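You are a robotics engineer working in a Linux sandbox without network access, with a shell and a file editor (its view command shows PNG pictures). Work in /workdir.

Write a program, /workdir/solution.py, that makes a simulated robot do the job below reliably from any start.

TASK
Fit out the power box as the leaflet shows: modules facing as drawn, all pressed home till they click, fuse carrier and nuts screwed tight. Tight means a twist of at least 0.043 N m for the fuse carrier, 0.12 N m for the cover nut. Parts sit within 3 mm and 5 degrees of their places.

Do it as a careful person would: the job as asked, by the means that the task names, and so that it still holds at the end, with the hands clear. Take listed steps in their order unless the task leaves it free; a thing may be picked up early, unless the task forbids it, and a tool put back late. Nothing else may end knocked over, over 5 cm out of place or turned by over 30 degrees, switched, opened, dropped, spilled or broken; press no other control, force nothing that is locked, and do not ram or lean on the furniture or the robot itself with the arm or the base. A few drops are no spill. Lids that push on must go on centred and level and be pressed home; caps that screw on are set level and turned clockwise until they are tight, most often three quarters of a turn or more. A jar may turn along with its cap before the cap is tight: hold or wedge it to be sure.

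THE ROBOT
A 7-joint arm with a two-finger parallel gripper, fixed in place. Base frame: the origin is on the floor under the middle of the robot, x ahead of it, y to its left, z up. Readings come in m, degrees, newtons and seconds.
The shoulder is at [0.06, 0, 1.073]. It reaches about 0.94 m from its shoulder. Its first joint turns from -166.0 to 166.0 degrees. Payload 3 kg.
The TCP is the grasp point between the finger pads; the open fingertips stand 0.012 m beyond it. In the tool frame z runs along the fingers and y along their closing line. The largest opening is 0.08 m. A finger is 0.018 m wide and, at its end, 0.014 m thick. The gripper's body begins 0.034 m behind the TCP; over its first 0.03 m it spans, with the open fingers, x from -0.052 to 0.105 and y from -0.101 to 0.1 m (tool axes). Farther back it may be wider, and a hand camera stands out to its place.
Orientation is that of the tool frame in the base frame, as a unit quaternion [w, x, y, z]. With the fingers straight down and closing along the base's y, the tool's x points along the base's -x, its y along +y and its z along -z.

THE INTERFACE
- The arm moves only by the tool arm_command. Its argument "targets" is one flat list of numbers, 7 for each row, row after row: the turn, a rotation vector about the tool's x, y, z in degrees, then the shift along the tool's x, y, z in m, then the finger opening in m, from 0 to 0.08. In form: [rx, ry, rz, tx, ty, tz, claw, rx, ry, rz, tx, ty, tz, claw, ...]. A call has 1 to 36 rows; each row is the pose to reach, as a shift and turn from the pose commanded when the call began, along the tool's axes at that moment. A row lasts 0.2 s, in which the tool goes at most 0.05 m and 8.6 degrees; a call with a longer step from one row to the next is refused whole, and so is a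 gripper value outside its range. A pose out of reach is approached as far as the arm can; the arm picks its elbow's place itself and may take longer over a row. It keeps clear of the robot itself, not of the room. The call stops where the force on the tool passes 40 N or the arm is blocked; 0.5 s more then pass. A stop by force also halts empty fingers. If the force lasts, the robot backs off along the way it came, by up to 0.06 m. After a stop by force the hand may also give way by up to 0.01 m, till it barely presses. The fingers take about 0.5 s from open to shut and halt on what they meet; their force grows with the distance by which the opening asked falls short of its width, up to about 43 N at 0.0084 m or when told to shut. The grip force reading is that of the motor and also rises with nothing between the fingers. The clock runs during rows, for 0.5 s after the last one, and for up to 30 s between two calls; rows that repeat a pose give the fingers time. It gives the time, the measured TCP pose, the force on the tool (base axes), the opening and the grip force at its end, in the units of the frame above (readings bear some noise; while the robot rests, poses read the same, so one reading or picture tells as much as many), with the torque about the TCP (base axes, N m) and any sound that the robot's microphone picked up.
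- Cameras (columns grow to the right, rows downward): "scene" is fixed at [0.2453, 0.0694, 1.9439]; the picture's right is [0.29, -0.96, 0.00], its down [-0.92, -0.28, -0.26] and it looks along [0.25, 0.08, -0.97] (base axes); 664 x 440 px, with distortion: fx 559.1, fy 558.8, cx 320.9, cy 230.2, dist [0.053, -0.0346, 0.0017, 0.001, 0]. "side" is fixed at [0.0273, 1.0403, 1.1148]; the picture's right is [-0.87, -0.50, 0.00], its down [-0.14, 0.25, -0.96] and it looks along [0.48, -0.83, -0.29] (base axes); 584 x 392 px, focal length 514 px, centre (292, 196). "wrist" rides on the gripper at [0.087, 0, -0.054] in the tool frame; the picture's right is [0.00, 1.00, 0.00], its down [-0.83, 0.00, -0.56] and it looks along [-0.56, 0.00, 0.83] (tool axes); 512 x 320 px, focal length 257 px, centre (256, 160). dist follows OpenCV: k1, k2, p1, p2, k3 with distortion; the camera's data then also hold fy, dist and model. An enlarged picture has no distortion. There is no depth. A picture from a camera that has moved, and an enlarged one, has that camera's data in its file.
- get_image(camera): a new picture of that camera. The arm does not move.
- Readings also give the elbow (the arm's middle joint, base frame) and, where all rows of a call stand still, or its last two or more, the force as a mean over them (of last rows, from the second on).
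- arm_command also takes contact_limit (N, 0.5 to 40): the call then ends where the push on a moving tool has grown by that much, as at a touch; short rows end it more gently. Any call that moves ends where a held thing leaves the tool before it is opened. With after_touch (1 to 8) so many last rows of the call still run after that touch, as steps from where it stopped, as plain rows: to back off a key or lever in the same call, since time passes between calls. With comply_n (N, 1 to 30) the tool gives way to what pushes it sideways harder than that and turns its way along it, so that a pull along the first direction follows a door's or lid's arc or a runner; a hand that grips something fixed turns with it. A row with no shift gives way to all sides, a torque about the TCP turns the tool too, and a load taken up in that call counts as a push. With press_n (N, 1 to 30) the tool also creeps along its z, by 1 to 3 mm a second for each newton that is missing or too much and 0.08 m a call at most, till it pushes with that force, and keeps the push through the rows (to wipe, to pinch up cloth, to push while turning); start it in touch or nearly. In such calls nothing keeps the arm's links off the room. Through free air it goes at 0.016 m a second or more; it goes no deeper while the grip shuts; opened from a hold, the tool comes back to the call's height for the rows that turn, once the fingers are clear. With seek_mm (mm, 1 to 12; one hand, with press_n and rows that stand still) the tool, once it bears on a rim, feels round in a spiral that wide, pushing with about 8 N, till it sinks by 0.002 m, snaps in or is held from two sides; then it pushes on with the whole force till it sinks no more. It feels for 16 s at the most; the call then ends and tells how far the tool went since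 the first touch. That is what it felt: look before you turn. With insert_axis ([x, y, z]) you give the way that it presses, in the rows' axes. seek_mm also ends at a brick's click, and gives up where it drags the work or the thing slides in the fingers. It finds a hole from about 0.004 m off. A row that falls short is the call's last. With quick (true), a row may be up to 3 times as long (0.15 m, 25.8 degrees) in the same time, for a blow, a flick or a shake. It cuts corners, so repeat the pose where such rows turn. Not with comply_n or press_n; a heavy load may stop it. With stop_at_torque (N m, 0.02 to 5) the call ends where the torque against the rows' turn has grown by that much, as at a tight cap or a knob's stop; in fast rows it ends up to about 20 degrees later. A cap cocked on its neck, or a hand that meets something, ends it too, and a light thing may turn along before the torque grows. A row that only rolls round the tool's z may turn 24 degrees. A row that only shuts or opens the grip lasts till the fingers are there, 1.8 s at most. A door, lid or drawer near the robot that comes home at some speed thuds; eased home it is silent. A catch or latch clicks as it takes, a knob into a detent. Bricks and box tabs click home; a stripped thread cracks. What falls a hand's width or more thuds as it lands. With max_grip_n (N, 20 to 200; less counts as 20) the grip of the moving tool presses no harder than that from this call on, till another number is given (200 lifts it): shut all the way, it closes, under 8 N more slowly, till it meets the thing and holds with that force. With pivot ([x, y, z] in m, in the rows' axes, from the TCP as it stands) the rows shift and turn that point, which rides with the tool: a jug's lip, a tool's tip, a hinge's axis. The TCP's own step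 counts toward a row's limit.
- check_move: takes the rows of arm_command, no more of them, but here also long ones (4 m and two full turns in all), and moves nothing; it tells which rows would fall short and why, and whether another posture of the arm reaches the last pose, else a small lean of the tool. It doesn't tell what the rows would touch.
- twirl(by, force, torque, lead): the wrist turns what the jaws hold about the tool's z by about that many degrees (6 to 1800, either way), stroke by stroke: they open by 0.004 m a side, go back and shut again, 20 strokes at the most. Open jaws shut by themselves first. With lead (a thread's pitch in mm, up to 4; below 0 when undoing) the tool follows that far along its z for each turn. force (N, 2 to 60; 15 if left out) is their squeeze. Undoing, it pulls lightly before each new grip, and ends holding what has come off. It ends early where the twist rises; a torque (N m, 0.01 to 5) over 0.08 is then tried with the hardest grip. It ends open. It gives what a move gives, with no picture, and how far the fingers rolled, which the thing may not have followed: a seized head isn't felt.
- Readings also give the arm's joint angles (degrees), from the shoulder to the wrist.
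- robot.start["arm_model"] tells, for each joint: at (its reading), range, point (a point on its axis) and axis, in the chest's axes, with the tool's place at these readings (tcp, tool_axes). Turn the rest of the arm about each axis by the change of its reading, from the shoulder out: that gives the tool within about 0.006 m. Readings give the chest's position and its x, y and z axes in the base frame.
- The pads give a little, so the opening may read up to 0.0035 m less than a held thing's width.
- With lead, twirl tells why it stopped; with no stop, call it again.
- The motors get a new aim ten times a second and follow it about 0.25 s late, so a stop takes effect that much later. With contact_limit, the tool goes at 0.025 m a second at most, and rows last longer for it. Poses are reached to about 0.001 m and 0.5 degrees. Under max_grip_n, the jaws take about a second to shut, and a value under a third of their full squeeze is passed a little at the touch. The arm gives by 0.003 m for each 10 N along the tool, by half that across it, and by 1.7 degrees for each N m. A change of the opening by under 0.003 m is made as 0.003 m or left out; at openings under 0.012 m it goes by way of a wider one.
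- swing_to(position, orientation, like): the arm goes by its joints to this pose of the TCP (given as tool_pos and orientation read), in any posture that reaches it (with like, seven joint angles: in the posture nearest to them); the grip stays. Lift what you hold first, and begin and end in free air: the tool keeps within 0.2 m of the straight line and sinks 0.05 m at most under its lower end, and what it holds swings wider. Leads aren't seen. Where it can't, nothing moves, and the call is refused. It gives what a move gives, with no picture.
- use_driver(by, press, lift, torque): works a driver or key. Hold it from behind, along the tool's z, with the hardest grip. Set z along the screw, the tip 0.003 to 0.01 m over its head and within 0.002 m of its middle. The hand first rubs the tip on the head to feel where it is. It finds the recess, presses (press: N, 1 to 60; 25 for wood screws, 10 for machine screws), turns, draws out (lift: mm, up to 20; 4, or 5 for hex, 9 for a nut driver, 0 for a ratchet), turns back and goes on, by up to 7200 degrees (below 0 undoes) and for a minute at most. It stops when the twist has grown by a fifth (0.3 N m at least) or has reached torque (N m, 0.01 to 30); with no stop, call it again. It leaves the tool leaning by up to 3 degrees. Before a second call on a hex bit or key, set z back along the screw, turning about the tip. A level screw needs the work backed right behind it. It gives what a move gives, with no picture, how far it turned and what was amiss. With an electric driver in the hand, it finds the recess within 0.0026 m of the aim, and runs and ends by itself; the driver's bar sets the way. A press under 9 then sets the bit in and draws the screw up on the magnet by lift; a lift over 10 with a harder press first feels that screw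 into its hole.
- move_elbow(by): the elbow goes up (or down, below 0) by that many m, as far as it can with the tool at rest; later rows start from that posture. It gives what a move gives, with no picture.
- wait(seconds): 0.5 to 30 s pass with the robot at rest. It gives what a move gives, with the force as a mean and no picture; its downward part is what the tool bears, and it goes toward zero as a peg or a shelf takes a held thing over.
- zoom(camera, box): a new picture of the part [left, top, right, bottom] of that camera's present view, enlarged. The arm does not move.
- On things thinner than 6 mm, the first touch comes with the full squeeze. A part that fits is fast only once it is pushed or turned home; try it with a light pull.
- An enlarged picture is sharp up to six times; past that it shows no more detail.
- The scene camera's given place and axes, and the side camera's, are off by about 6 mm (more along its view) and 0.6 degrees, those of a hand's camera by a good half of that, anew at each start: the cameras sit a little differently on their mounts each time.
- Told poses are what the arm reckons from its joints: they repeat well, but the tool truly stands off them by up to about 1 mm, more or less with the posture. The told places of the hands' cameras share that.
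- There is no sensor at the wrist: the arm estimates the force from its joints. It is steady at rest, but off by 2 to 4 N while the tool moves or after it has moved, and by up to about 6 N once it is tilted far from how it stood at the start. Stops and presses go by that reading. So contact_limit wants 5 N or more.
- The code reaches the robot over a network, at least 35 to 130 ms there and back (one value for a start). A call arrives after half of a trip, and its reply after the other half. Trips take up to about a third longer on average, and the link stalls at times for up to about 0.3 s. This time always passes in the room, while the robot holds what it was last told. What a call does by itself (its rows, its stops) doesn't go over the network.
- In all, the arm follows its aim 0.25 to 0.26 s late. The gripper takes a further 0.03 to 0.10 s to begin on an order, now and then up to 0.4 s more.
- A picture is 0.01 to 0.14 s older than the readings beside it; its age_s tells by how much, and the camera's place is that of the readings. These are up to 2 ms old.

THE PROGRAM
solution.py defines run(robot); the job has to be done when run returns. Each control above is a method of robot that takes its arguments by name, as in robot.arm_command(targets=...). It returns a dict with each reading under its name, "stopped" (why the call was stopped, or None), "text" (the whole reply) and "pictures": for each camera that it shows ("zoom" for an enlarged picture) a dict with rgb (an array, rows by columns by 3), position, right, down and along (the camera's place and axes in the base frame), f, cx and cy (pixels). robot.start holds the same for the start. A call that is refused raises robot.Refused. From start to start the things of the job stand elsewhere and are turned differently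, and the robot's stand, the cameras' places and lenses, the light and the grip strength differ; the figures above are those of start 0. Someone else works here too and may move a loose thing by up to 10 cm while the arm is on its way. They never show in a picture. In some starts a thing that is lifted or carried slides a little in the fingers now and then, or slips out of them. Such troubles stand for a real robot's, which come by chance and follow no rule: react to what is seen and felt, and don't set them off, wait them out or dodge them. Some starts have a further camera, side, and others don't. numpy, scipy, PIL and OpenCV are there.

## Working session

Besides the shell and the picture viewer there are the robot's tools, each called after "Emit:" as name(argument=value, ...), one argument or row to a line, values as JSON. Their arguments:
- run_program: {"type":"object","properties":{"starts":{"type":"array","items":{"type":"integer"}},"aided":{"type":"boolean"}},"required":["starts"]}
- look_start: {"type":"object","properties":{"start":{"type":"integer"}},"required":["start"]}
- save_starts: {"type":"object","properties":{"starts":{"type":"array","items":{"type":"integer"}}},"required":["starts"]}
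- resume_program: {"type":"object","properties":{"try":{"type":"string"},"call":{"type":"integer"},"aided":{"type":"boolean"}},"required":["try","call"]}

Start 0 reads:
time: 0.0
tool_pos: [0.213, 0.4292, 1.0696]
orientation: [0.0, 0.0, 1.0, 0.0]
wrist_force: [0.0, 0.0, 0.0]
wrist_torque: [0.0, 0.0, 0.0]
width: 0.08
grip_force: 0.0
joint angles: [69.9, -15.6, 0.5, 136.0, 0.1, 59.6, 70.3]
elbow: [0.057, -0.0049, 1.4]
chest position: [0.0001, -0.0001, 1.0731]
chest axes: [[1.0, -0.0004, 0.0], [0.0004, 1.0, 0.0], [0.0, 0.0, 1.0]]
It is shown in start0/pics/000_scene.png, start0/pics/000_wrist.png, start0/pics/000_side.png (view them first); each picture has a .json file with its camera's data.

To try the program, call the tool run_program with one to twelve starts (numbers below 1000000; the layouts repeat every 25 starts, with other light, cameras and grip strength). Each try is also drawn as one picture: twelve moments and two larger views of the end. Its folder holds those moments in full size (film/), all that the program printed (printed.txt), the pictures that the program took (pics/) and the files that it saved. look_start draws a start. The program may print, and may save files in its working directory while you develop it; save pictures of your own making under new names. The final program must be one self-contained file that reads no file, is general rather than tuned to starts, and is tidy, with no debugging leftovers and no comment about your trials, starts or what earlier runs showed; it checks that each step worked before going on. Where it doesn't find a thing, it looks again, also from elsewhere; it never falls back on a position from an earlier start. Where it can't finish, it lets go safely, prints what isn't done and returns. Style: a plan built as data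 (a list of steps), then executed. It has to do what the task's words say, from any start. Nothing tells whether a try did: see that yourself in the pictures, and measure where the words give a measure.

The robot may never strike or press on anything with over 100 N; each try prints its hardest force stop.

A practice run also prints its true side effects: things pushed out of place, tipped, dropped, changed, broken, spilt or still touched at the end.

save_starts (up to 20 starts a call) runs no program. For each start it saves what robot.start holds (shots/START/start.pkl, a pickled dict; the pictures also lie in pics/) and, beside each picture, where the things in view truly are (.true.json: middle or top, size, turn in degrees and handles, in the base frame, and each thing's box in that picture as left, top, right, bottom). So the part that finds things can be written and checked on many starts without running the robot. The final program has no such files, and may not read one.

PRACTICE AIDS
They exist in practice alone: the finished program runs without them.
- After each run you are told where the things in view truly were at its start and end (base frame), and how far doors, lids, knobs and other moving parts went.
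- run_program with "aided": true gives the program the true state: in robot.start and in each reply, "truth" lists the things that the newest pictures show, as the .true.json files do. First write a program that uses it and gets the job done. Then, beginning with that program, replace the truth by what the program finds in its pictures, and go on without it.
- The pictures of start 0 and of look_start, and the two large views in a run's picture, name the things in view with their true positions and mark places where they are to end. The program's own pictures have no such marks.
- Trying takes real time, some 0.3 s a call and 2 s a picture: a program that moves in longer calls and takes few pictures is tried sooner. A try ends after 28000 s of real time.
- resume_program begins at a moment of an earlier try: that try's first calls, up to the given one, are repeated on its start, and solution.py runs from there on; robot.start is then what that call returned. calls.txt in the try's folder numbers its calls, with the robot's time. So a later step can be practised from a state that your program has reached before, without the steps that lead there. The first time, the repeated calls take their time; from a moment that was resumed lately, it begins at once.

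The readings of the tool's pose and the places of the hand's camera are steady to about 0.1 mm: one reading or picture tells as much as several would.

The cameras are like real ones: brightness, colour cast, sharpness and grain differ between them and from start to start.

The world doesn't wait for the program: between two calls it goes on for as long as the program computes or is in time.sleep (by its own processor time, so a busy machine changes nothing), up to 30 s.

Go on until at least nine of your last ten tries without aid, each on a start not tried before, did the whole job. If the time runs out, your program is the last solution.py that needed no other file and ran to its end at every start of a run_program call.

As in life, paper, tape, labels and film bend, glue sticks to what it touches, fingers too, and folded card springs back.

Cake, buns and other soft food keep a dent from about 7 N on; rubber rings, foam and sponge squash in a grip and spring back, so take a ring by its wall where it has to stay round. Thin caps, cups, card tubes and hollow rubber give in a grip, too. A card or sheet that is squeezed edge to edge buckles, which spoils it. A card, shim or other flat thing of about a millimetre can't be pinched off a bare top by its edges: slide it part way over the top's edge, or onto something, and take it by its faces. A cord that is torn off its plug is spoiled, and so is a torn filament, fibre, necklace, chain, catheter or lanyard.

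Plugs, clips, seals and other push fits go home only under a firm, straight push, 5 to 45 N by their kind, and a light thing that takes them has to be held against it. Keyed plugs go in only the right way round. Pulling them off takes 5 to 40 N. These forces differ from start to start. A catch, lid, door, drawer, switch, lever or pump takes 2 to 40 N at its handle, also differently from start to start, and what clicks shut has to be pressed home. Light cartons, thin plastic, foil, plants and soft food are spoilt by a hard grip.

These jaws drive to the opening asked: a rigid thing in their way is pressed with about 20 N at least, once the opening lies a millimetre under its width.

```bash
cd /workdir; ls -laR . | head -50; cat start0/pics/*.json; nproc; free -g; python3 -V
```

```text
.:
total 16
drwxr-xr-x  4 agent agent 4096 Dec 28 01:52 .
drwxr-xr-x 22 root  root  4096 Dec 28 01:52 ..
drwxr-xr-x  2 agent agent 4096 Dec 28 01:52 pics
drwxr-xr-x  3 agent agent 4096 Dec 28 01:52 start0

./pics:
total 8
drwxr-xr-x 2 agent agent 4096 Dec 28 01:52 .
drwxr-xr-x 4 agent agent 4096 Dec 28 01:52 ..

./start0:
total 12
drwxr-xr-x 3 agent agent 4096 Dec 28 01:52 .
drwxr-xr-x 4 agent agent 4096 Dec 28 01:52 ..
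drwxr-xr-x 2 agent agent 4096 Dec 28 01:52 pics

./start0/pics:
total 1140
drwxr-xr-x 2 agent agent   4096 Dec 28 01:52 .
drwxr-xr-x 3 agent agent   4096 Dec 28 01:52 ..
-rw-r--r-- 1 agent agent    273 Jan  1  1970 000_scene.json
-rw-r--r-- 1 agent agent 482900 Jan  1  1970 000_scene.png
-rw-r--r-- 1 agent agent    199 Jan  1  1970 000_side.json
-rw-r--r-- 1 agent agent 408394 Jan  1  1970 000_side.png
-rw-r--r-- 1 agent agent    194 Jan  1  1970 000_wrist.json
-rw-r--r-- 1 agent agent 250952 Jan  1  1970 000_wrist.png
{"position": [0.2453, 0.0694, 1.9439], "right": [0.2938, -0.9559, 0.0], "down": [-0.923, -0.2837, -0.2598], "along": [0.2484, 0.0763, -0.9657], "f": 559.1, "cx": 320.9, "cy": 230.2, "fy": 558.8, "dist": [0.053, -0.0346, 0.0017, 0.001, 0], "model": "radial", "age_s": 0.059}{"position": [0.0273, 1.0403, 1.1148], "right": [-0.8676, -0.4973, 0.0], "down": [-0.1428, 0.2491, -0.9579], "along": [0.4763, -0.8311, -0.2871], "f": 514.5, "cx": 292.0, "cy": 196.0, "age_s": 0.044}{"position": [0.1265, 0.429, 1.1235], "right": [-0.0011, 1.0, -0.0006], "down": [0.8272, 0.0013, 0.5619], "along": [0.5619, 0.0001, -0.8272], "f": 256.8, "cx": 256.0, "cy": 160.0, "age_s": 0.03}2
               total        used        free      shared  buff/cache   available
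Mem:               3           0           3           0           0           3
Swap:              0           0           0
Python 3.13.15
```

View /workdir/start0/pics/000_scene.png

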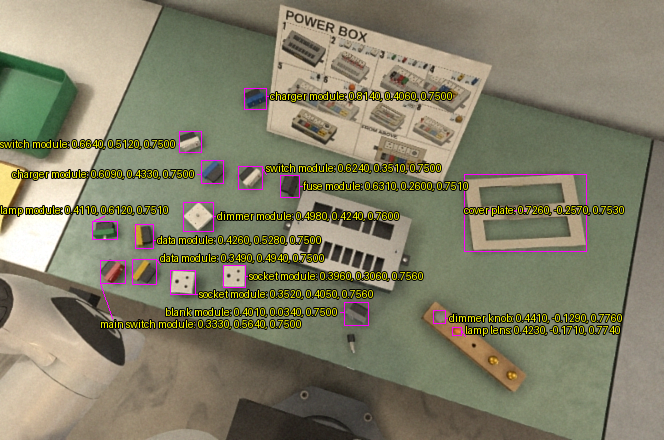

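View /workdir/start0/pics/000_wrist.png

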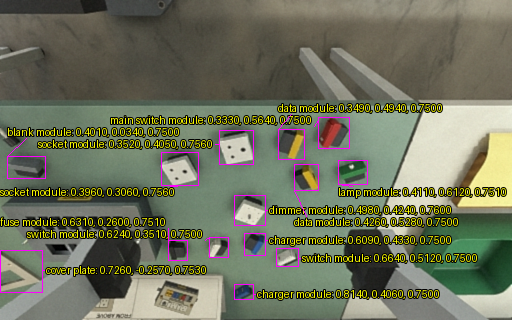

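View /workdir/start0/pics/000_side.png

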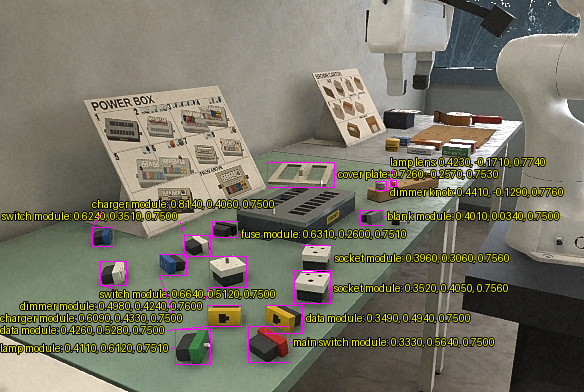

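Emit:
save_starts(
  starts=[0,1,2,3,4,5,6,7,8,9,10,11,12,13,14,15,16,17,18,19],
)

```text
shots/0: start.pkl, pics/000_scene.true.json, pics/000_wrist.true.json, pics/000_side.true.json
shots/1: start.pkl, pics/000_scene.true.json, pics/000_wrist.true.json, pics/000_side.true.json
shots/2: start.pkl, pics/000_scene.true.json, pics/000_wrist.true.json, pics/000_side.true.json
shots/3: start.pkl, pics/000_scene.true.json, pics/000_wrist.true.json, pics/000_side.true.json
shots/4: start.pkl, pics/000_scene.true.json, pics/000_wrist.true.json, pics/000_side.true.json
shots/5: start.pkl, pics/000_scene.true.json, pics/000_wrist.true.json, pics/000_side.true.json
shots/6: start.pkl, pics/000_scene.true.json, pics/000_wrist.true.json, pics/000_side.true.json
shots/7: start.pkl, pics/000_scene.true.json, pics/000_wrist.true.json, pics/000_side.true.json
shots/8: start.pkl, pics/000_scene.true.json, pics/000_wrist.true.json, pics/000_side.true.json
shots/9: start.pkl, pics/000_scene.true.json, pics/000_wrist.true.json, pics/000_side.true.json
shots/10: start.pkl, pics/000_scene.true.json, pics/000_wrist.true.json, pics/000_side.true.json
shots/11: start.pkl, pics/000_scene.true.json, pics/000_wrist.true.json, pics/000_side.true.json
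shots/12: start.pkl, pics/000_scene.true.json, pics/000_wrist.true.json, pics/000_side.true.json
shots/13: start.pkl, pics/000_scene.true.json, pics/000_wrist.true.json, pics/000_side.true.json
shots/14: start.pkl, pics/000_scene.true.json, pics/000_wrist.true.json, pics/000_side.true.json
shots/15: start.pkl, pics/000_scene.true.json, pics/000_wrist.true.json, pics/000_side.true.json
shots/16: start.pkl, pics/000_scene.true.json, pics/000_wrist.true.json, pics/000_side.true.json
shots/17: start.pkl, pics/000_scene.true.json, pics/000_wrist.true.json, pics/000_side.true.json
shots/18: start.pkl, pics/000_scene.true.json, pics/000_wrist.true.json, pics/000_side.true.json
shots/19: start.pkl, pics/000_scene.true.json, pics/000_wrist.true.json, pics/000_side.true.json
```

```bash
cd /workdir; ls -R shots | head -40; cat shots/0/pics/*scene*.true.json; python3 -c "
import pickle
s=pickle.load(open('shots/0/start.pkl','rb'))
for k,v in s.items():
    if k!='pictures': print(k,':',v)
print({k:{kk:(vv if kk!='rgb' else vv.shape) for kk,vv in v.items()} for k,v in s['pictures'].items()})
"; pip list 2>/dev/null
```

```text
shots:
0
1
10
11
12
13
14
15
16
17
18
19
2
3
4
5
6
7
8
9

shots/0:
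pics
start.pkl

shots/0/pics:
000_scene.json
000_scene.png
000_scene.true.json
000_side.json
000_side.png
000_side.true.json
000_wrist.json
000_wrist.png
000_wrist.true.json

shots/1:
pics
start.pkl
{"time_s": 0.0, "things": [{"name": "cover plate", "centre": [0.726, -0.257, 0.753], "size": [0.244, 0.164, 0.026], "yaw": -70.0, "tilt": 0, "foot_top_z": [0.74, 0.766], "box": [464, 174, 586, 251]}, {"name": "socket module", "centre": [0.352, 0.405, 0.756], "size": [0.045, 0.045, 0.032], "yaw": 13.0, "tilt": 0, "foot_top_z": [0.74, 0.772], "box": [170, 270, 195, 294]}, {"name": "switch module", "centre": [0.624, 0.351, 0.75], "size": [0.022, 0.045, 0.036], "yaw": 65.0, "tilt": 81, "foot_top_z": [0.737, 0.764], "box": [238, 166, 262, 189]}, {"name": "socket module", "centre": [0.396, 0.306, 0.756], "size": [0.045, 0.045, 0.032], "yaw": 17.0, "tilt": 0, "foot_top_z": [0.74, 0.772], "box": [223, 265, 245, 287]}, {"name": "switch module", "centre": [0.664, 0.512, 0.75], "size": [0.022, 0.045, 0.036], "yaw": 39.0, "tilt": 81, "foot_top_z": [0.737, 0.764], "box": [179, 131, 201, 152]}, {"name": "dimmer module", "centre": [0.498, 0.424, 0.76], "size": [0.045, 0.045, 0.041], "yaw": -27.0, "tilt": 0, "foot_top_z": [0.74, 0.781], "box": [183, 202, 213, 231]}, {"name": "fuse module", "centre": [0.631, 0.26, 0.751], "size": [0.022, 0.045, 0.032], "yaw": 90.0, "tilt": 90, "foot_top_z": [0.74, 0.762], "box": [280, 175, 299, 197]}, {"name": "blank module", "centre": [0.401, 0.034, 0.75], "size": [0.022, 0.045, 0.032], "yaw": -12.0, "tilt": 81, "foot_top_z": [0.737, 0.763], "box": [344, 302, 368, 325]}, {"name": "main switch module", "centre": [0.333, 0.564, 0.75], "size": [0.022, 0.045, 0.036], "yaw": 72.0, "tilt": 81, "foot_top_z": [0.737, 0.764], "box": [100, 260, 125, 283]}, {"name": "lamp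 module", "centre": [0.411, 0.612, 0.751], "size": [0.022, 0.045, 0.038], "yaw": 23.0, "tilt": 81, "foot_top_z": [0.737, 0.764], "box": [92, 221, 117, 239]}, {"name": "charger module", "centre": [0.609, 0.433, 0.75], "size": [0.022, 0.045, 0.032], "yaw": -114.0, "tilt": 81, "foot_top_z": [0.737, 0.763], "box": [201, 160, 223, 183]}, {"name": "charger module", "centre": [0.814, 0.406, 0.75], "size": [0.022, 0.045, 0.032], "yaw": 42.0, "tilt": 81, "foot_top_z": [0.737, 0.763], "box": [244, 88, 266, 109]}, {"name": "data module", "centre": [0.426, 0.528, 0.75], "size": [0.022, 0.045, 0.032], "yaw": -60.0, "tilt": 81, "foot_top_z": [0.737, 0.763], "box": [135, 224, 153, 248]}, {"name": "data module", "centre": [0.349, 0.494, 0.75], "size": [0.022, 0.045, 0.032], "yaw": -104.0, "tilt": 81, "foot_top_z": [0.737, 0.763], "box": [132, 259, 156, 284]}, {"name": "dimmer knob", "centre": [0.441, -0.129, 0.776], "size": [0.024, 0.024, 0.016], "yaw": 157.0, "tilt": 0, "foot_top_z": [0.768, 0.784], "box": [433, 310, 445, 323]}, {"name": "lamp lens", "centre": [0.423, -0.171, 0.774], "size": [0.014, 0.014, 0.013], "yaw": 157.0, "tilt": 0, "foot_top_z": [0.768, 0.781], "box": [452, 327, 461, 335]}]}stopped : None
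text : time: 0.0
tool_pos: [0.213, 0.4292, 1.0696]
orientation: [0.0, 0.0, 1.0, 0.0]
wrist_force: [0.0, 0.0, 0.0]
wrist_torque: [0.0, 0.0, 0.0]
width: 0.08
grip_force: 0.0
joint angles: [69.9, -15.6, 0.5, 136.0, 0.1, 59.6, 70.3]
elbow: [0.057, -0.0049, 1.4]
chest position: [0.0001, -0.0001, 1.0731]
chest axes: [[1.0, -0.0004, 0.0], [0.0004, 1.0, 0.0], [0.0, 0.0, 1.0]]
time : 0.0
tool_pos : [0.213, 0.4292, 1.0696]
orientation : [0.0, 0.0, 1.0, 0.0]
wrist_force : [0.0, 0.0, 0.0]
wrist_torque : [0.0, 0.0, 0.0]
width : 0.08
grip_force : 0.0
joint angles : [69.9, -15.6, 0.5, 136.0, 0.1, 59.6, 70.3]
elbow : [0.057, -0.0049, 1.4]
chest position : [0.0001, -0.0001, 1.0731]
chest axes : [[1.0, -0.0004, 0.0], [0.0004, 1.0, 0.0], [0.0, 0.0, 1.0]]
arm_model : {'at': [69.9, -15.6, 0.47, 135.97, 0.13, 59.61, 70.26], 'range': [[-164.0, 164.0], [-99.0, 99.0], [-164.0, 164.0], [6.0, 174.0], [-164.0, 164.0], [-33.0, 179.0], [-209.0, 119.0]], 'point': [[0.06, 0.0, 0.0], [0.06, 0.0, 0.0], [0.0308, -0.0798, 0.3044], [0.0575, -0.005, 0.3265], [0.1831, 0.3463, 0.2036], [0.1831, 0.3463, 0.2036], [0.2128, 0.4291, 0.0966]], 'axis': [[0.0, 0.0, 1.0], [-0.9391, 0.3436, 0.0], [-0.0924, -0.2526, 0.9632], [-0.9418, 0.3361, -0.0022], [0.2911, 0.8122, -0.5056], [-0.9414, 0.3372, -0.0003], [0.0004, 0.0003, -1.0]], 'slides': [False, False, False, False, False, False, False], 'tcp': [0.2129, 0.4292, -0.0034], 'tool_axes': [[-1.0, -0.0007, -0.0004], [-0.0007, 1.0, 0.0003], [0.0004, 0.0003, -1.0]]}
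{'scene': {'position': array([0.2453, 0.0694, 1.9439]), 'right': array([ 0.2938, -0.9559,  0.    ]), 'down': array([-0.923 , -0.2837, -0.2598]), 'along': array([ 0.2484,  0.0763, -0.9657]), 'f': 559.1, 'cx': 320.9, 'cy': 230.2, 'fy': 558.8, 'dist': array([ 0.053 , -0.0346,  0.0017,  0.001 ,  0.    ]), 'model': 'radial', 'age_s': 0.059, 'rgb': (440, 664, 3)}, 'wrist': {'position': array([0.1265, 0.429 , 1.1235]), 'right': array([-1.1e-03,  1.0e+00, -6.0e-04]), 'down': array([0.8272, 0.0013, 0.5619]), 'along': array([ 5.619e-01,  1.000e-04, -8.272e-01]), 'f': 256.8, 'cx': 256.0, 'cy': 160.0, 'age_s': 0.03, 'rgb': (320, 512, 3)}, 'side': {'position': array([0.0273, 1.0403, 1.1148]), 'right': array([-0.8676, -0.4973,  0.    ]), 'down': array([-0.1428,  0.2491, -0.9579]), 'along': array([ 0.4763, -0.8311, -0.2871]), 'f': 514.5, 'cx': 292.0, 'cy': 196.0, 'age_s': 0.044, 'rgb': (392, 584, 3)}}
```

Emit:
save_starts(
  starts=[20,21,22,23,24,25,26,27,28,29,30,31,32,33,34,35,36,37,38,39],
)

```text
shots/20: start.pkl, pics/000_scene.true.json, pics/000_wrist.true.json, pics/000_side.true.json
shots/21: start.pkl, pics/000_scene.true.json, pics/000_wrist.true.json, pics/000_side.true.json
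shots/22: start.pkl, pics/000_scene.true.json, pics/000_wrist.true.json, pics/000_side.true.json
shots/23: start.pkl, pics/000_scene.true.json, pics/000_wrist.true.json, pics/000_side.true.json
shots/24: start.pkl, pics/000_scene.true.json, pics/000_wrist.true.json, pics/000_side.true.json
shots/25: start.pkl, pics/000_scene.true.json, pics/000_wrist.true.json, pics/000_side.true.json
shots/26: start.pkl, pics/000_scene.true.json, pics/000_wrist.true.json, pics/000_side.true.json
shots/27: start.pkl, pics/000_scene.true.json, pics/000_wrist.true.json, pics/000_side.true.json
shots/28: start.pkl, pics/000_scene.true.json, pics/000_wrist.true.json, pics/000_side.true.json
shots/29: start.pkl, pics/000_scene.true.json, pics/000_wrist.true.json, pics/000_side.true.json
shots/30: start.pkl, pics/000_scene.true.json, pics/000_wrist.true.json, pics/000_side.true.json
shots/31: start.pkl, pics/000_scene.true.json, pics/000_wrist.true.json, pics/000_side.true.json
shots/32: start.pkl, pics/000_scene.true.json, pics/000_wrist.true.json, pics/000_side.true.json
shots/33: start.pkl, pics/000_scene.true.json, pics/000_wrist.true.json, pics/000_side.true.json
shots/34: start.pkl, pics/000_scene.true.json, pics/000_wrist.true.json, pics/000_side.true.json
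shots/35: start.pkl, pics/000_scene.true.json, pics/000_wrist.true.json, pics/000_side.true.json
shots/36: start.pkl, pics/000_scene.true.json, pics/000_wrist.true.json, pics/000_side.true.json
shots/37: start.pkl, pics/000_scene.true.json, pics/000_wrist.true.json, pics/000_side.true.json
shots/38: start.pkl, pics/000_scene.true.json, pics/000_wrist.true.json, pics/000_side.true.json
shots/39: start.pkl, pics/000_scene.true.json, pics/000_wrist.true.json, pics/000_side.true.json
```

```bash
cd /workdir; python3 -c "
import pickle, numpy as np, cv2, json
ims=[]
for i in range(20):
    s=pickle.load(open(f'shots/{i}/start.pkl','rb'))
    print(i,s['tool_pos'],s['orientation'],s['chest position'],{k:(v['rgb'].shape[:2],round(v['f']),np.round(v['position'],2).tolist()) for k,v in s['pictures'].items()})
    ims.append(cv2.resize(s['pictures']['scene']['rgb'][:,:,::-1],(664,440)))
import os; os.makedirs('v',exist_ok=True)
for k in range(0,20,6):
    a=(ims[k:k+6]+[ims[0]*0]*6)[:6]
    cv2.imwrite(f'v/sc{k}.png',np.vstack([np.hstack(a[0:3]),np.hstack(a[3:6])]))
"; python3 -c "
import importlib
for m in ['scipy','cv2','PIL','numpy','torch','sklearn','numba','matplotlib','skimage','mujoco']:
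    try: print(m, importlib.import_module(m).__version__)
    except Exception as e: print(m,'no')
"; which gcc g++ cc
```

```text
0 [0.213, 0.4292, 1.0696] [0.0, 0.0, 1.0, 0.0] [0.0001, -0.0001, 1.0731] {'scene': ((440, 664), 559, [0.25, 0.07, 1.94]), 'wrist': ((320, 512), 257, [0.13, 0.43, 1.12]), 'side': ((392, 584), 514, [0.03, 1.04, 1.11])}
1 [0.3347, -0.3943, 1.0084] [0.0, 0.0, 1.0, -0.001] [-0.0001, 0.0001, 1.0729] {'scene': ((440, 664), 394, [0.37, -0.35, 1.91]), 'wrist': ((320, 512), 257, [0.25, -0.39, 1.06]), 'side': ((392, 584), 438, [-0.46, -0.71, 1.29])}
2 [0.4425, 0.0469, 1.0305] [-0.001, 0.0, 1.0, 0.0] [-0.0, 0.0, 1.0731] {'scene': ((440, 664), 606, [0.09, 0.14, 2.19]), 'wrist': ((320, 512), 257, [0.36, 0.05, 1.08]), 'side': ((392, 584), 499, [-0.05, 0.73, 1.26])}
3 [0.4821, -0.0543, 1.011] [-0.001, 0.0, 1.0, 0.0] [-0.0001, 0.0001, 1.073] {'scene': ((440, 664), 535, [0.2, 0.12, 1.87]), 'wrist': ((320, 512), 257, [0.4, -0.05, 1.07]), 'side': ((392, 584), 467, [0.39, 1.02, 1.12])}
4 [0.1871, 0.4877, 1.012] [0.0, -0.001, 1.0, -0.001] [0.0001, -0.0001, 1.0729] {'scene': ((440, 664), 606, [0.43, 0.54, 2.23]), 'wrist': ((320, 512), 257, [0.1, 0.49, 1.07]), 'side': ((392, 584), 490, [0.57, -0.52, 1.21])}
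5 [0.1308, -0.5062, 1.0772] [0.0, 0.0, 1.0, 0.0] [-0.0, -0.0, 1.0729] {'scene': ((440, 664), 460, [0.33, -0.03, 1.87]), 'wrist': ((320, 512), 257, [0.04, -0.51, 1.13]), 'side': ((392, 584), 488, [-0.44, -0.56, 1.2])}
6 [0.3895, 0.1297, 1.1012] [0.0, 0.0, 1.0, 0.0] [-0.0, 0.0001, 1.073] {'scene': ((440, 664), 418, [-0.04, 0.46, 1.83]), 'wrist': ((320, 512), 257, [0.3, 0.13, 1.16]), 'side': ((392, 584), 538, [0.66, -0.88, 1.18])}
7 [0.4022, -0.2677, 1.075] [0.0, 0.0, 1.0, 0.0] [-0.0001, -0.0001, 1.0731] {'scene': ((440, 664), 606, [0.19, 0.06, 2.22]), 'wrist': ((320, 512), 257, [0.32, -0.27, 1.13]), 'side': ((392, 584), 523, [-0.6, -0.53, 1.15])}
8 [0.2622, 0.3897, 1.0698] [0.0, 0.001, 1.0, -0.001] [0.0002, 0.0001, 1.073] {'scene': ((440, 664), 569, [0.16, 0.35, 1.88]), 'wrist': ((320, 512), 257, [0.18, 0.39, 1.12]), 'side': ((392, 584), 420, [0.77, -0.38, 1.32])}
9 [0.0812, 0.4763, 1.0748] [0.0, 0.0, 1.0, 0.0] [-0.0001, 0.0, 1.0728] {'scene': ((440, 664), 535, [0.38, -0.0, 1.82]), 'wrist': ((320, 512), 257, [-0.01, 0.48, 1.13]), 'side': ((392, 584), 538, [0.69, -0.86, 1.19])}
10 [0.2105, 0.3924, 1.0215] [0.0, -0.001, 1.0, 0.0] [-0.0001, -0.0, 1.0728] {'scene': ((440, 664), 555, [0.68, 0.36, 1.87]), 'wrist': ((320, 512), 257, [0.12, 0.39, 1.08]), 'side': ((392, 584), 538, [0.37, -0.61, 1.2])}
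11 [0.2345, 0.323, 1.0383] [0.0, 0.001, 1.0, 0.0] [0.0002, 0.0, 1.0728] {'scene': ((440, 664), 548, [0.21, 0.08, 1.9]), 'wrist': ((320, 512), 257, [0.15, 0.32, 1.09]), 'side': ((392, 584), 453, [0.17, -0.82, 1.26])}
12 [0.3369, 0.4471, 1.0593] [0.0, 0.0, 1.0, 0.0] [0.0, 0.0, 1.0731] {'scene': ((440, 664), 554, [0.2, -0.14, 1.86]), 'wrist': ((320, 512), 257, [0.25, 0.45, 1.11]), 'side': ((392, 584), 471, [0.3, -0.91, 1.2])}
13 [0.4847, 0.2216, 1.0466] [0.0, 0.0, 1.0, 0.0] [-0.0, 0.0001, 1.0731] {'scene': ((440, 664), 531, [0.52, 0.54, 1.9]), 'wrist': ((320, 512), 257, [0.4, 0.22, 1.1]), 'side': ((392, 584), 538, [-0.91, 0.64, 1.15])}
14 [0.3183, 0.3667, 1.1095] [0.001, 0.002, 1.0, 0.0] [0.0003, -0.0, 1.0731] {'scene': ((440, 664), 567, [0.23, -0.11, 1.88]), 'wrist': ((320, 512), 257, [0.23, 0.37, 1.16]), 'side': ((392, 584), 538, [-0.14, -1.0, 1.28])}
15 [0.3732, -0.1268, 1.0661] [0.0, 0.0, 1.0, 0.0] [0.0002, -0.0001, 1.0731] {'scene': ((440, 664), 416, [0.19, 0.49, 1.85]), 'wrist': ((320, 512), 257, [0.29, -0.13, 1.12]), 'side': ((392, 584), 538, [0.08, -1.12, 1.14])}
16 [0.4034, -0.0554, 1.0499] [-0.001, 0.0, 1.0, 0.0] [0.0001, -0.0, 1.0731] {'scene': ((440, 664), 606, [-0.0, 0.23, 2.2]), 'wrist': ((320, 512), 257, [0.32, -0.06, 1.1]), 'side': ((392, 584), 435, [0.15, 0.98, 1.34])}
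17 [0.1567, 0.4273, 1.0964] [0.0, 0.0, 1.0, 0.0] [-0.0002, -0.0002, 1.073] {'scene': ((440, 664), 558, [0.31, -0.05, 1.9]), 'wrist': ((320, 512), 257, [0.07, 0.43, 1.15]), 'side': ((392, 584), 538, [0.45, -0.98, 1.46])}
18 [0.1761, 0.4388, 1.0824] [0.0, 0.0, 1.0, 0.001] [-0.0002, -0.0001, 1.0727] {'scene': ((440, 664), 485, [0.11, 0.39, 1.85]), 'wrist': ((320, 512), 257, [0.09, 0.44, 1.14]), 'side': ((392, 584), 532, [0.39, -0.48, 1.3])}
19 [0.414, -0.2531, 1.0568] [0.0, 0.0, 1.0, 0.0] [-0.0, -0.0, 1.0731] {'scene': ((440, 664), 538, [0.03, 0.36, 2.21]), 'wrist': ((320, 512), 257, [0.33, -0.25, 1.11]), 'side': ((392, 584), 523, [0.26, 1.02, 1.08])}
scipy 1.16.1
cv2 4.12.0
PIL 12.3.0
numpy 2.3.5
torch no
sklearn no
numba no
matplotlib no
skimage no
mujoco 3.10.0which: no gcc in (/usr/local/sbin:/usr/local/bin:/usr/sbin:/usr/bin:/sbin:/bin)
which: no g++ in (/usr/local/sbin:/usr/local/bin:/usr/sbin:/usr/bin:/sbin:/bin)
which: no cc in (/usr/local/sbin:/usr/local/bin:/usr/sbin:/usr/bin:/sbin:/bin)
```

View /workdir/v/sc0.png

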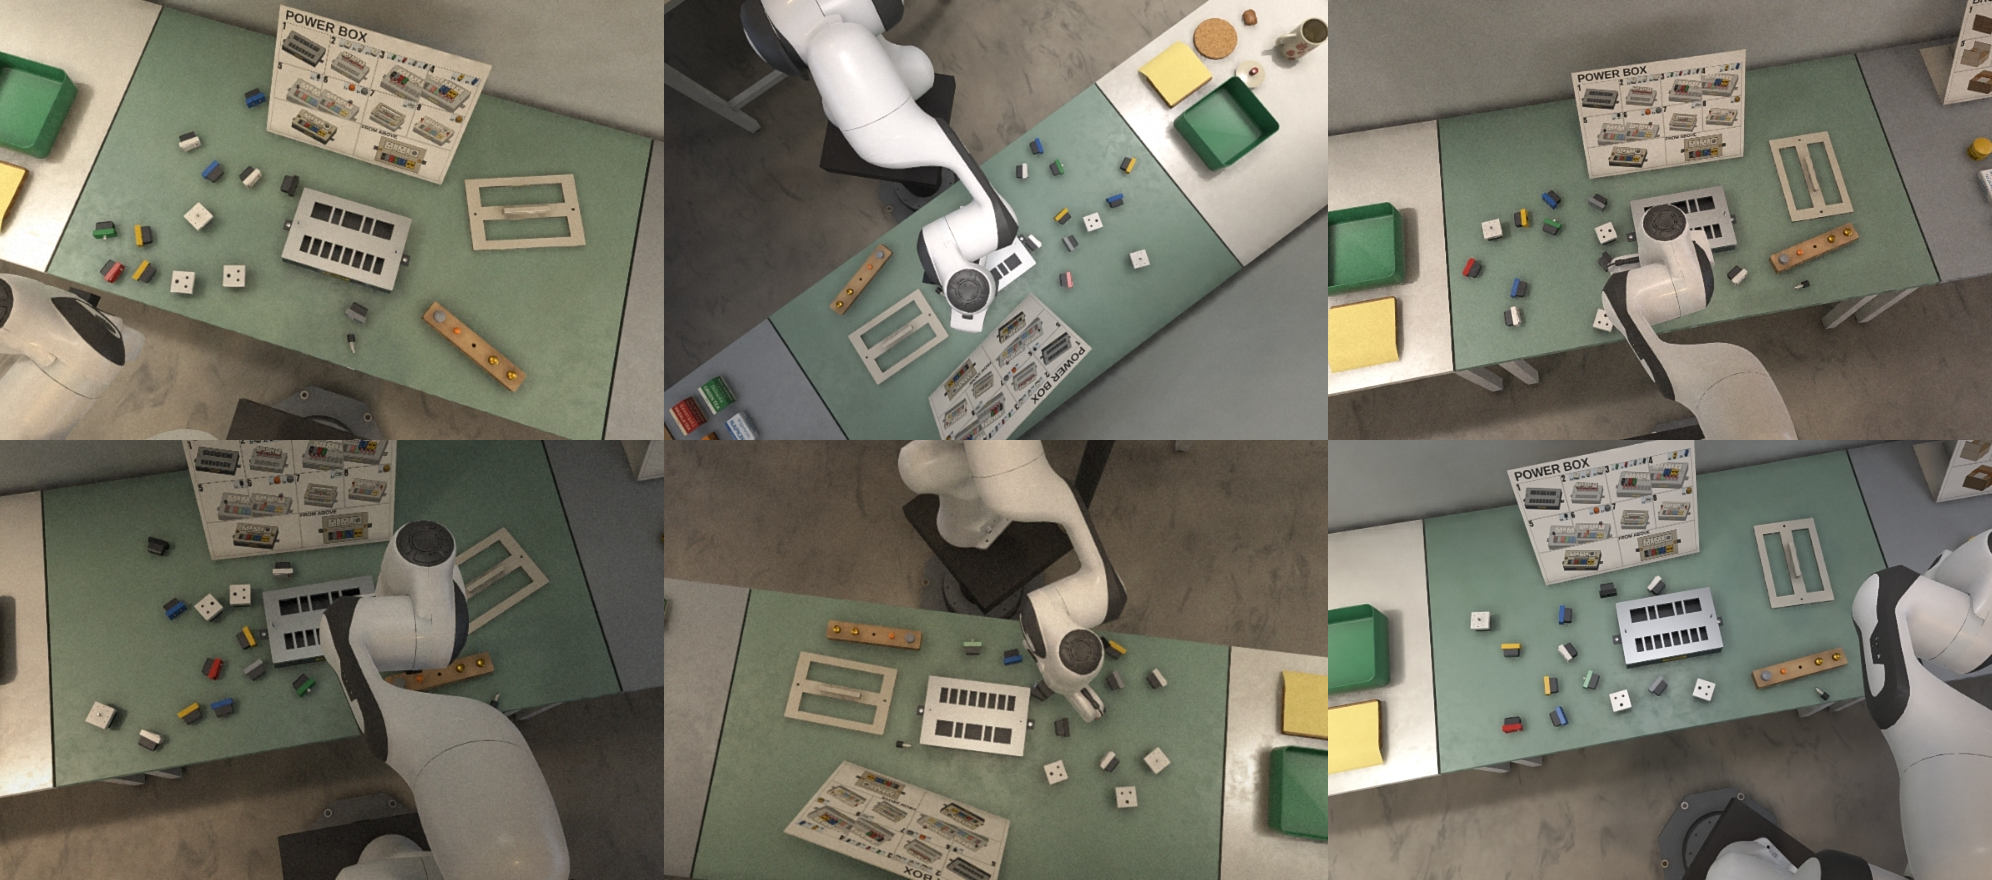

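View /workdir/v/sc6.png

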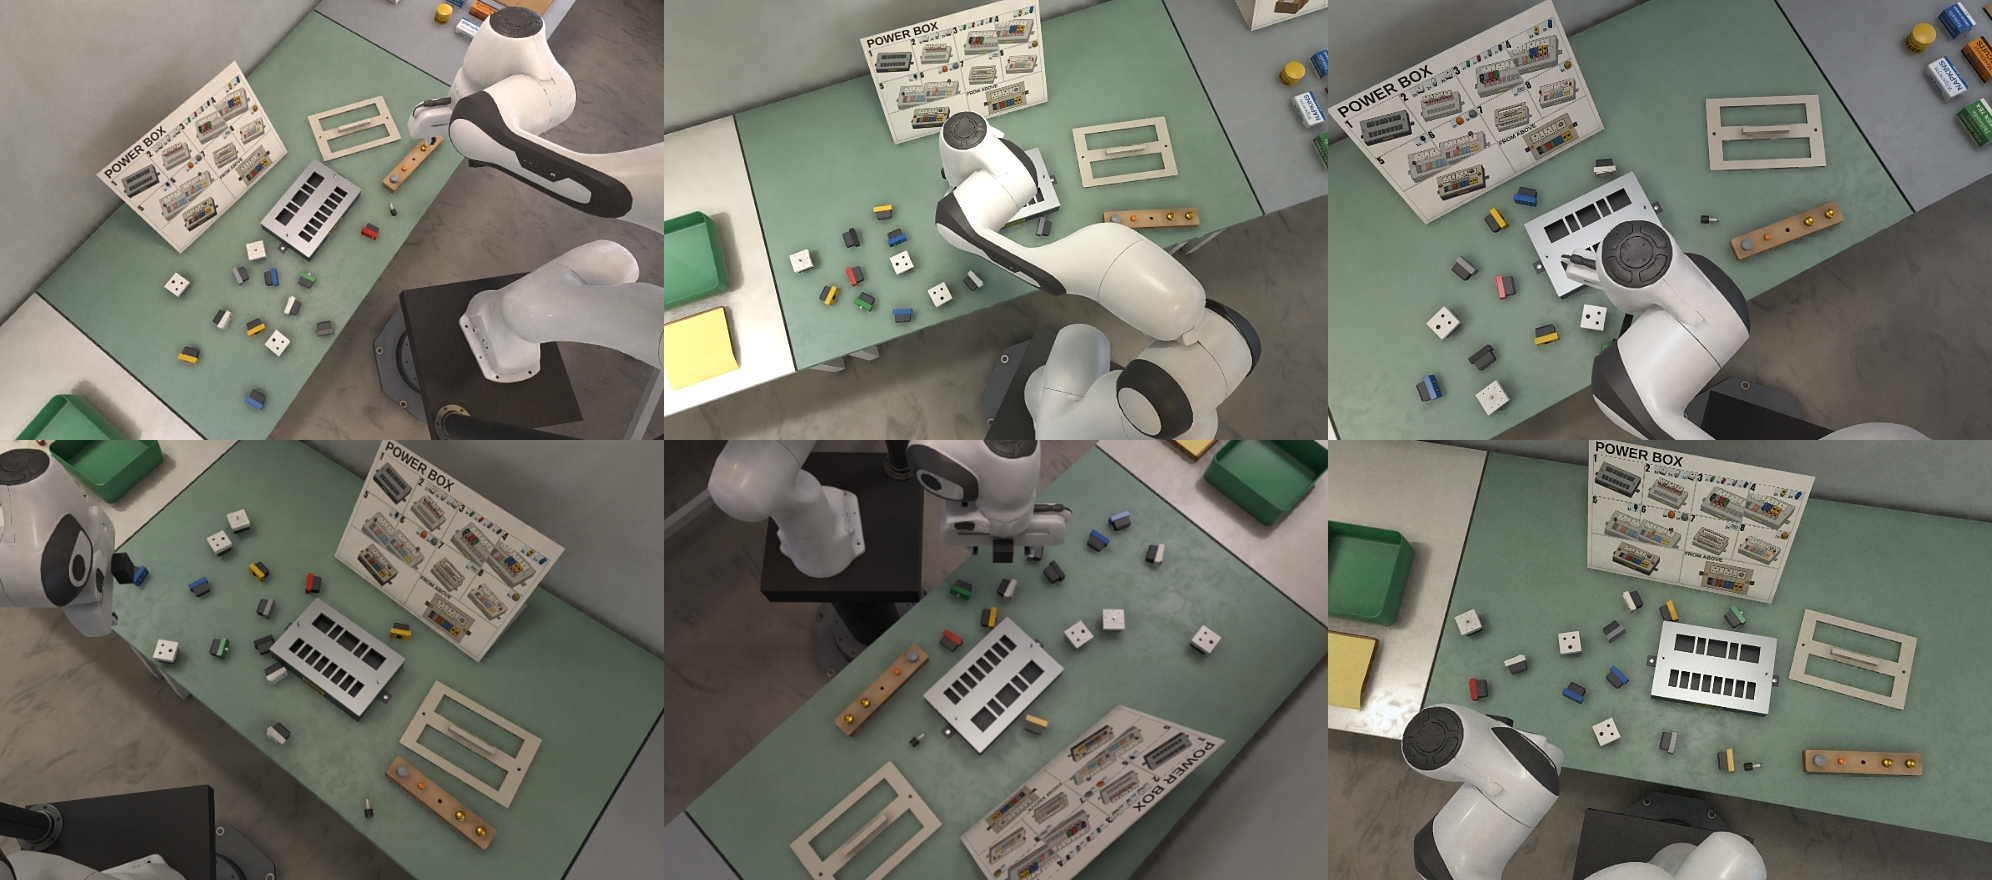

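```bash
cd /workdir; cat > solution.py <<'EOF'
import numpy as np, cv2
def run(robot):
    def z(cam, box, name):
        r = robot.zoom(camera=cam, box=box)
        p = r['pictures']['zoom']
        print(name, {k:(v if k!='rgb' else v.shape) for k,v in p.items()}, r['text'])
        cv2.imwrite(name+'.png', p['rgb'][:,:,::-1])
    z('scene',[260,0,500,190],'leaf')
    z('scene',[270,0,390,80],'l1')
    z('scene',[370,30,490,110],'l2')
    z('scene',[260,70,380,150],'l3')
    z('scene',[360,100,480,180],'l4')
    z('scene',[275,185,415,295],'box')
    print(robot.start.keys())
    print(robot.start.get('truth'))
EOF
```

```text
(no output)
```

Emit:
run_program(
  starts=[0],
  aided=true,
)

```text
start 0: the program ran to its end; ended at 1 s after 6 calls; force stops 0; side effects: none; picture: runs/003_start0/film.png
truly, at the start (base frame, m): cover plate middle [0.726, -0.257, 0.753], turned -70.0 degrees; socket module middle [0.352, 0.405, 0.756], turned 13.0 degrees; switch module middle [0.624, 0.351, 0.75], turned 65.0 degrees; socket module middle [0.396, 0.306, 0.756], turned 17.0 degrees; switch module middle [0.664, 0.512, 0.75], turned 39.0 degrees; dimmer module middle [0.498, 0.424, 0.76], turned -27.0 degrees; fuse module middle [0.631, 0.26, 0.751], turned 90.0 degrees; blank module middle [0.401, 0.034, 0.75], turned -12.0 degrees; main switch module middle [0.333, 0.564, 0.75], turned 72.0 degrees; lamp module middle [0.411, 0.612, 0.751], turned 23.0 degrees; charger module middle [0.609, 0.433, 0.75], turned -114.0 degrees; charger module middle [0.814, 0.406, 0.75], turned 42.0 degrees; data module middle [0.426, 0.528, 0.75], turned -60.0 degrees; data module middle [0.349, 0.494, 0.75], turned -104.0 degrees; dimmer knob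 middle [0.441, -0.129, 0.776], turned 157.0 degrees; lamp lens middle [0.423, -0.171, 0.774], turned 157.0 degrees
truly, at the end (base frame, m): cover plate middle [0.726, -0.257, 0.753], turned -70.0 degrees; socket module middle [0.352, 0.405, 0.756], turned 13.0 degrees; switch module middle [0.624, 0.351, 0.75], turned 65.0 degrees; socket module middle [0.396, 0.306, 0.756], turned 17.0 degrees; switch module middle [0.664, 0.512, 0.75], turned 39.0 degrees; dimmer module middle [0.498, 0.424, 0.76], turned -27.0 degrees; fuse module middle [0.631, 0.26, 0.751], turned 90.0 degrees; blank module middle [0.401, 0.034, 0.75], turned -12.0 degrees; main switch module middle [0.333, 0.564, 0.75], turned 72.0 degrees; lamp module middle [0.411, 0.612, 0.751], turned 23.0 degrees; charger module middle [0.609, 0.433, 0.75], turned -114.0 degrees; charger module middle [0.814, 0.406, 0.75], turned 42.0 degrees; data module middle [0.426, 0.528, 0.75], turned -60.0 degrees; data module middle [0.349, 0.494, 0.75], turned -104.0 degrees; dimmer knob middle [0.441, -0.129, 0.776], turned 157.0 degrees; lamp lens middle [0.423, -0.171, 0.774], turned 157.0 degrees
'time', 'tool_pos', 'orientation', 'wrist_force', 'wrist_torque', 'width', 'grip_force', 'joint angles', 'elbow', 'chest position', 'chest axes', 'truth', 'pictures', 'arm_model'])
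[{'name': 'cover plate', 'centre': [0.726, -0.257, 0.753], 'size': [0.244, 0.164, 0.026], 'yaw': -70.0, 'tilt': 0, 'foot_top_z': [0.74, 0.766]}, {'name': 'socket module', 'centre': [0.352, 0.405, 0.756], 'size': [0.045, 0.045, 0.032], 'yaw': 13.0, 'tilt': 0, 'foot_top_z': [0.74, 0.772]}, {'name': 'switch module', 'centre': [0.624, 0.351, 0.75], 'size': [0.022, 0.045, 0.036], 'yaw': 65.0, 'tilt': 81, 'foot_top_z': [0.737, 0.764]}, {'name': 'socket module', 'centre': [0.396, 0.306, 0.756], 'size': [0.045, 0.045, 0.032], 'yaw': 17.0, 'tilt': 0, 'foot_top_z': [0.74, 0.772]}, {'name': 'switch module', 'centre': [0.664, 0.512, 0.75], 'size': [0.022, 0.045, 0.036], 'yaw': 39.0, 'tilt': 81, 'foot_top_z': [0.737, 0.764]}, {'name': 'dimmer module', 'centre': [0.498, 0.424, 0.76], 'size': [0.045, 0.045, 0.041], 'yaw': -27.0, 'tilt': 0, 'foot_top_z': [0.74, 0.781]}, {'name': 'fuse module', 'centre': [0.631, 0.26, 0.751], 'size': [0.022, 0.045, 0.032], 'yaw': 90.0, 'tilt': 90, 'foot_top_z': [0.74, 0.762]}, {'name': 'blank module', 'centre': [0.401, 0.034, 0.75], 'size': [0.022, 0.045, 0.032], 'yaw': -12.0, 'tilt': 81, 'foot_top_z': [0.737, 0.763]}, {'name': 'main switch module', 'centre': [0.333, 0.564, 0.75], 'size': [0.022, 0.045, 0.036], 'yaw': 72.0, 'tilt': 81, 'foot_top_z': [0.737, 0.764]}, {'name': 'lamp module', 'centre': [0.411, 0.612, 0.751], 'size': [0.022, 0.045, 0.038], 'yaw': 23.0, 'tilt': 81, 'foot_top_z': [0.737, 0.764]}, {'name': 'charger module', 'centre': [0.609, 0.433, 0.75], 'size': [0.022, 0.045, 0.032], 'yaw': -114.0, 'tilt': 81, 'foot_top_z': [0.737, 0.763]}, {'name': 'charger module', 'centre': [0.814, 0.406, 0.75], 'size': [0.022, 0.045, 0.032], 'yaw': 42.0, 'tilt': 81, 'foot_top_z': [0.737, 0.763]}, {'name': 'data module', 'centre': [0.426, 0.528, 0.75], 'size':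 [0.022, 0.045, 0.032], 'yaw': -60.0, 'tilt': 81, 'foot_top_z': [0.737, 0.763]}, {'name': 'data module', 'centre': [0.349, 0.494, 0.75], 'size': [0.022, 0.045, 0.032], 'yaw': -104.0, 'tilt': 81, 'foot_top_z': [0.737, 0.763]}, {'name': 'dimmer knob', 'centre': [0.441, -0.129, 0.776], 'size': [0.024, 0.024, 0.016], 'yaw': 157.0, 'tilt': 0, 'foot_top_z': [0.768, 0.784]}, {'name': 'lamp lens', 'centre': [0.423, -0.171, 0.774], 'size': [0.014, 0.014, 0.013], 'yaw': 157.0, 'tilt': 0, 'foot_top_z': [0.768, 0.781]}]
```

```bash
cd /workdir; ls -R runs/003_start0; head -30 runs/003_start0/printed.txt | cut -c1-600; cat runs/003_start0/calls.txt
```

```text
runs/003_start0:
box.png
calls.txt
film
film.png
l1.png
l2.png
l3.png
l4.png
leaf.png
pics
printed.txt
solution.py

runs/003_start0/film:
00_0s.png
01_0s.png
02_0s.png
03_0s.png
04_0s.png
05_0s.png
06_1s.png
07_1s.png
08_1s.png
09_1s.png
10_1s.png
11_1s.png

runs/003_start0/pics:
000_scene.json
000_scene.png
000_side.json
000_side.png
000_wrist.json
000_wrist.png
001_zoom.json
001_zoom.png
002_zoom.json
002_zoom.png
003_zoom.json
003_zoom.png
004_zoom.json
004_zoom.png
005_zoom.json
005_zoom.png
006_zoom.json
006_zoom.png
leaf {'position': array([0.2453, 0.0694, 1.9439]), 'right': array([ 0.2938, -0.9559,  0.    ]), 'down': array([-0.923 , -0.2837, -0.2598]), 'along': array([ 0.2484,  0.0763, -0.9657]), 'f': 1303.9, 'cx': 195.3, 'cy': 534.0, 'age_s': 0.073, 'rgb': (441, 664, 3)} 2.33 times; it has an f, cx and cy of its own
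l1 {'position': array([0.2453, 0.0694, 1.9439]), 'right': array([ 0.2938, -0.9559,  0.    ]), 'down': array([-0.923 , -0.2837, -0.2598]), 'along': array([ 0.2484,  0.0763, -0.9657]), 'f': 3103.7, 'cx': 282.0, 'cy': 1271.6, 'age_s': 0.079, 'rgb': (441, 664, 3)} 5.55 times; it has an f, cx and cy of its own
l2 {'position': array([0.2453, 0.0694, 1.9439]), 'right': array([ 0.2938, -0.9559,  0.    ]), 'down': array([-0.923 , -0.2837, -0.2598]), 'along': array([ 0.2484,  0.0763, -0.9657]), 'f': 3087.7, 'cx': -266.4, 'cy': 1101.0, 'age_s': 0.065, 'rgb': (441, 664, 3)} 5.52 times; it has an f, cx and cy of its own
l3 {'position': array([0.2453, 0.0694, 1.9439]), 'right': array([ 0.2938, -0.9559,  0.    ]), 'down': array([-0.923 , -0.2837, -0.2598]), 'along': array([ 0.2484,  0.0763, -0.9657]), 'f': 3091.0, 'cx': 337.2, 'cy': 883.8, 'age_s': 0.062, 'rgb': (441, 664, 3)} 5.53 times; it has an f, cx and cy of its own
l4 {'position': array([0.2453, 0.0694, 1.9439]), 'right': array([ 0.2938, -0.9559,  0.    ]), 'down': array([-0.923 , -0.2837, -0.2598]), 'along': array([ 0.2484,  0.0763, -0.9657]), 'f': 3081.3, 'cx': -211.8, 'cy': 716.4, 'age_s': 0.068, 'rgb': (441, 664, 3)} 5.51 times; it has an f, cx and cy of its own
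box {'position': array([0.2453, 0.0694, 1.9439]), 'right': array([ 0.2938, -0.9559,  0.    ]), 'down': array([-0.923 , -0.2837, -0.2598]), 'along': array([ 0.2484,  0.0763, -0.9657]), 'f': 2239.9, 'cx': 235.7, 'cy': 181.1, 'age_s': 0.054, 'rgb': (441, 664, 3)} 4.01 times; it has an f, cx and cy of its own
dict_keys(['stopped', 'text', 'time', 'tool_pos', 'orientation', 'wrist_force', 'wrist_torque', 'width', 'grip_force', 'joint angles', 'elbow', 'chest position', 'chest axes', 'truth', 'pictures', 'arm_model'])
[{'name': 'cover plate', 'centre': [0.726, -0.257, 0.753], 'size': [0.244, 0.164, 0.026], 'yaw': -70.0, 'tilt': 0, 'foot_top_z': [0.74, 0.766]}, {'name': 'socket module', 'centre': [0.352, 0.405, 0.756], 'size': [0.045, 0.045, 0.032], 'yaw': 13.0, 'tilt': 0, 'foot_top_z': [0.74, 0.772]}, {'name': 'switch module', 'centre': [0.624, 0.351, 0.75], 'size': [0.022, 0.045, 0.036], 'yaw': 65.0, 'tilt': 81, 'foot_top_z': [0.737, 0.764]}, {'name': 'socket module', 'centre': [0.396, 0.306, 0.756], 'size': [0.045, 0.045, 0.032], 'yaw': 17.0, 'tilt': 0, 'foot_top_z': [0.74, 0.772]}, {'name': 'switch modul
1 0.1 s zoom
2 0.2 s zoom
3 0.3 s zoom
4 0.5 s zoom
5 0.6 s zoom
6 0.7 s zoom
```

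View /workdir/runs/003_start0/film.png

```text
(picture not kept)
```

```bash
cd /workdir/runs/003_start0; python3 -c "
import cv2,numpy as np
a=[cv2.imread(n+'.png') for n in ['l1','l2','l3','l4']]
cv2.imwrite('../../v/a.png',cv2.resize(np.vstack([np.hstack(a[:2]),np.hstack(a[2:])]),None,fx=1.4,fy=1.4,interpolation=cv2.INTER_CUBIC))"
```

```text
(no output)
```

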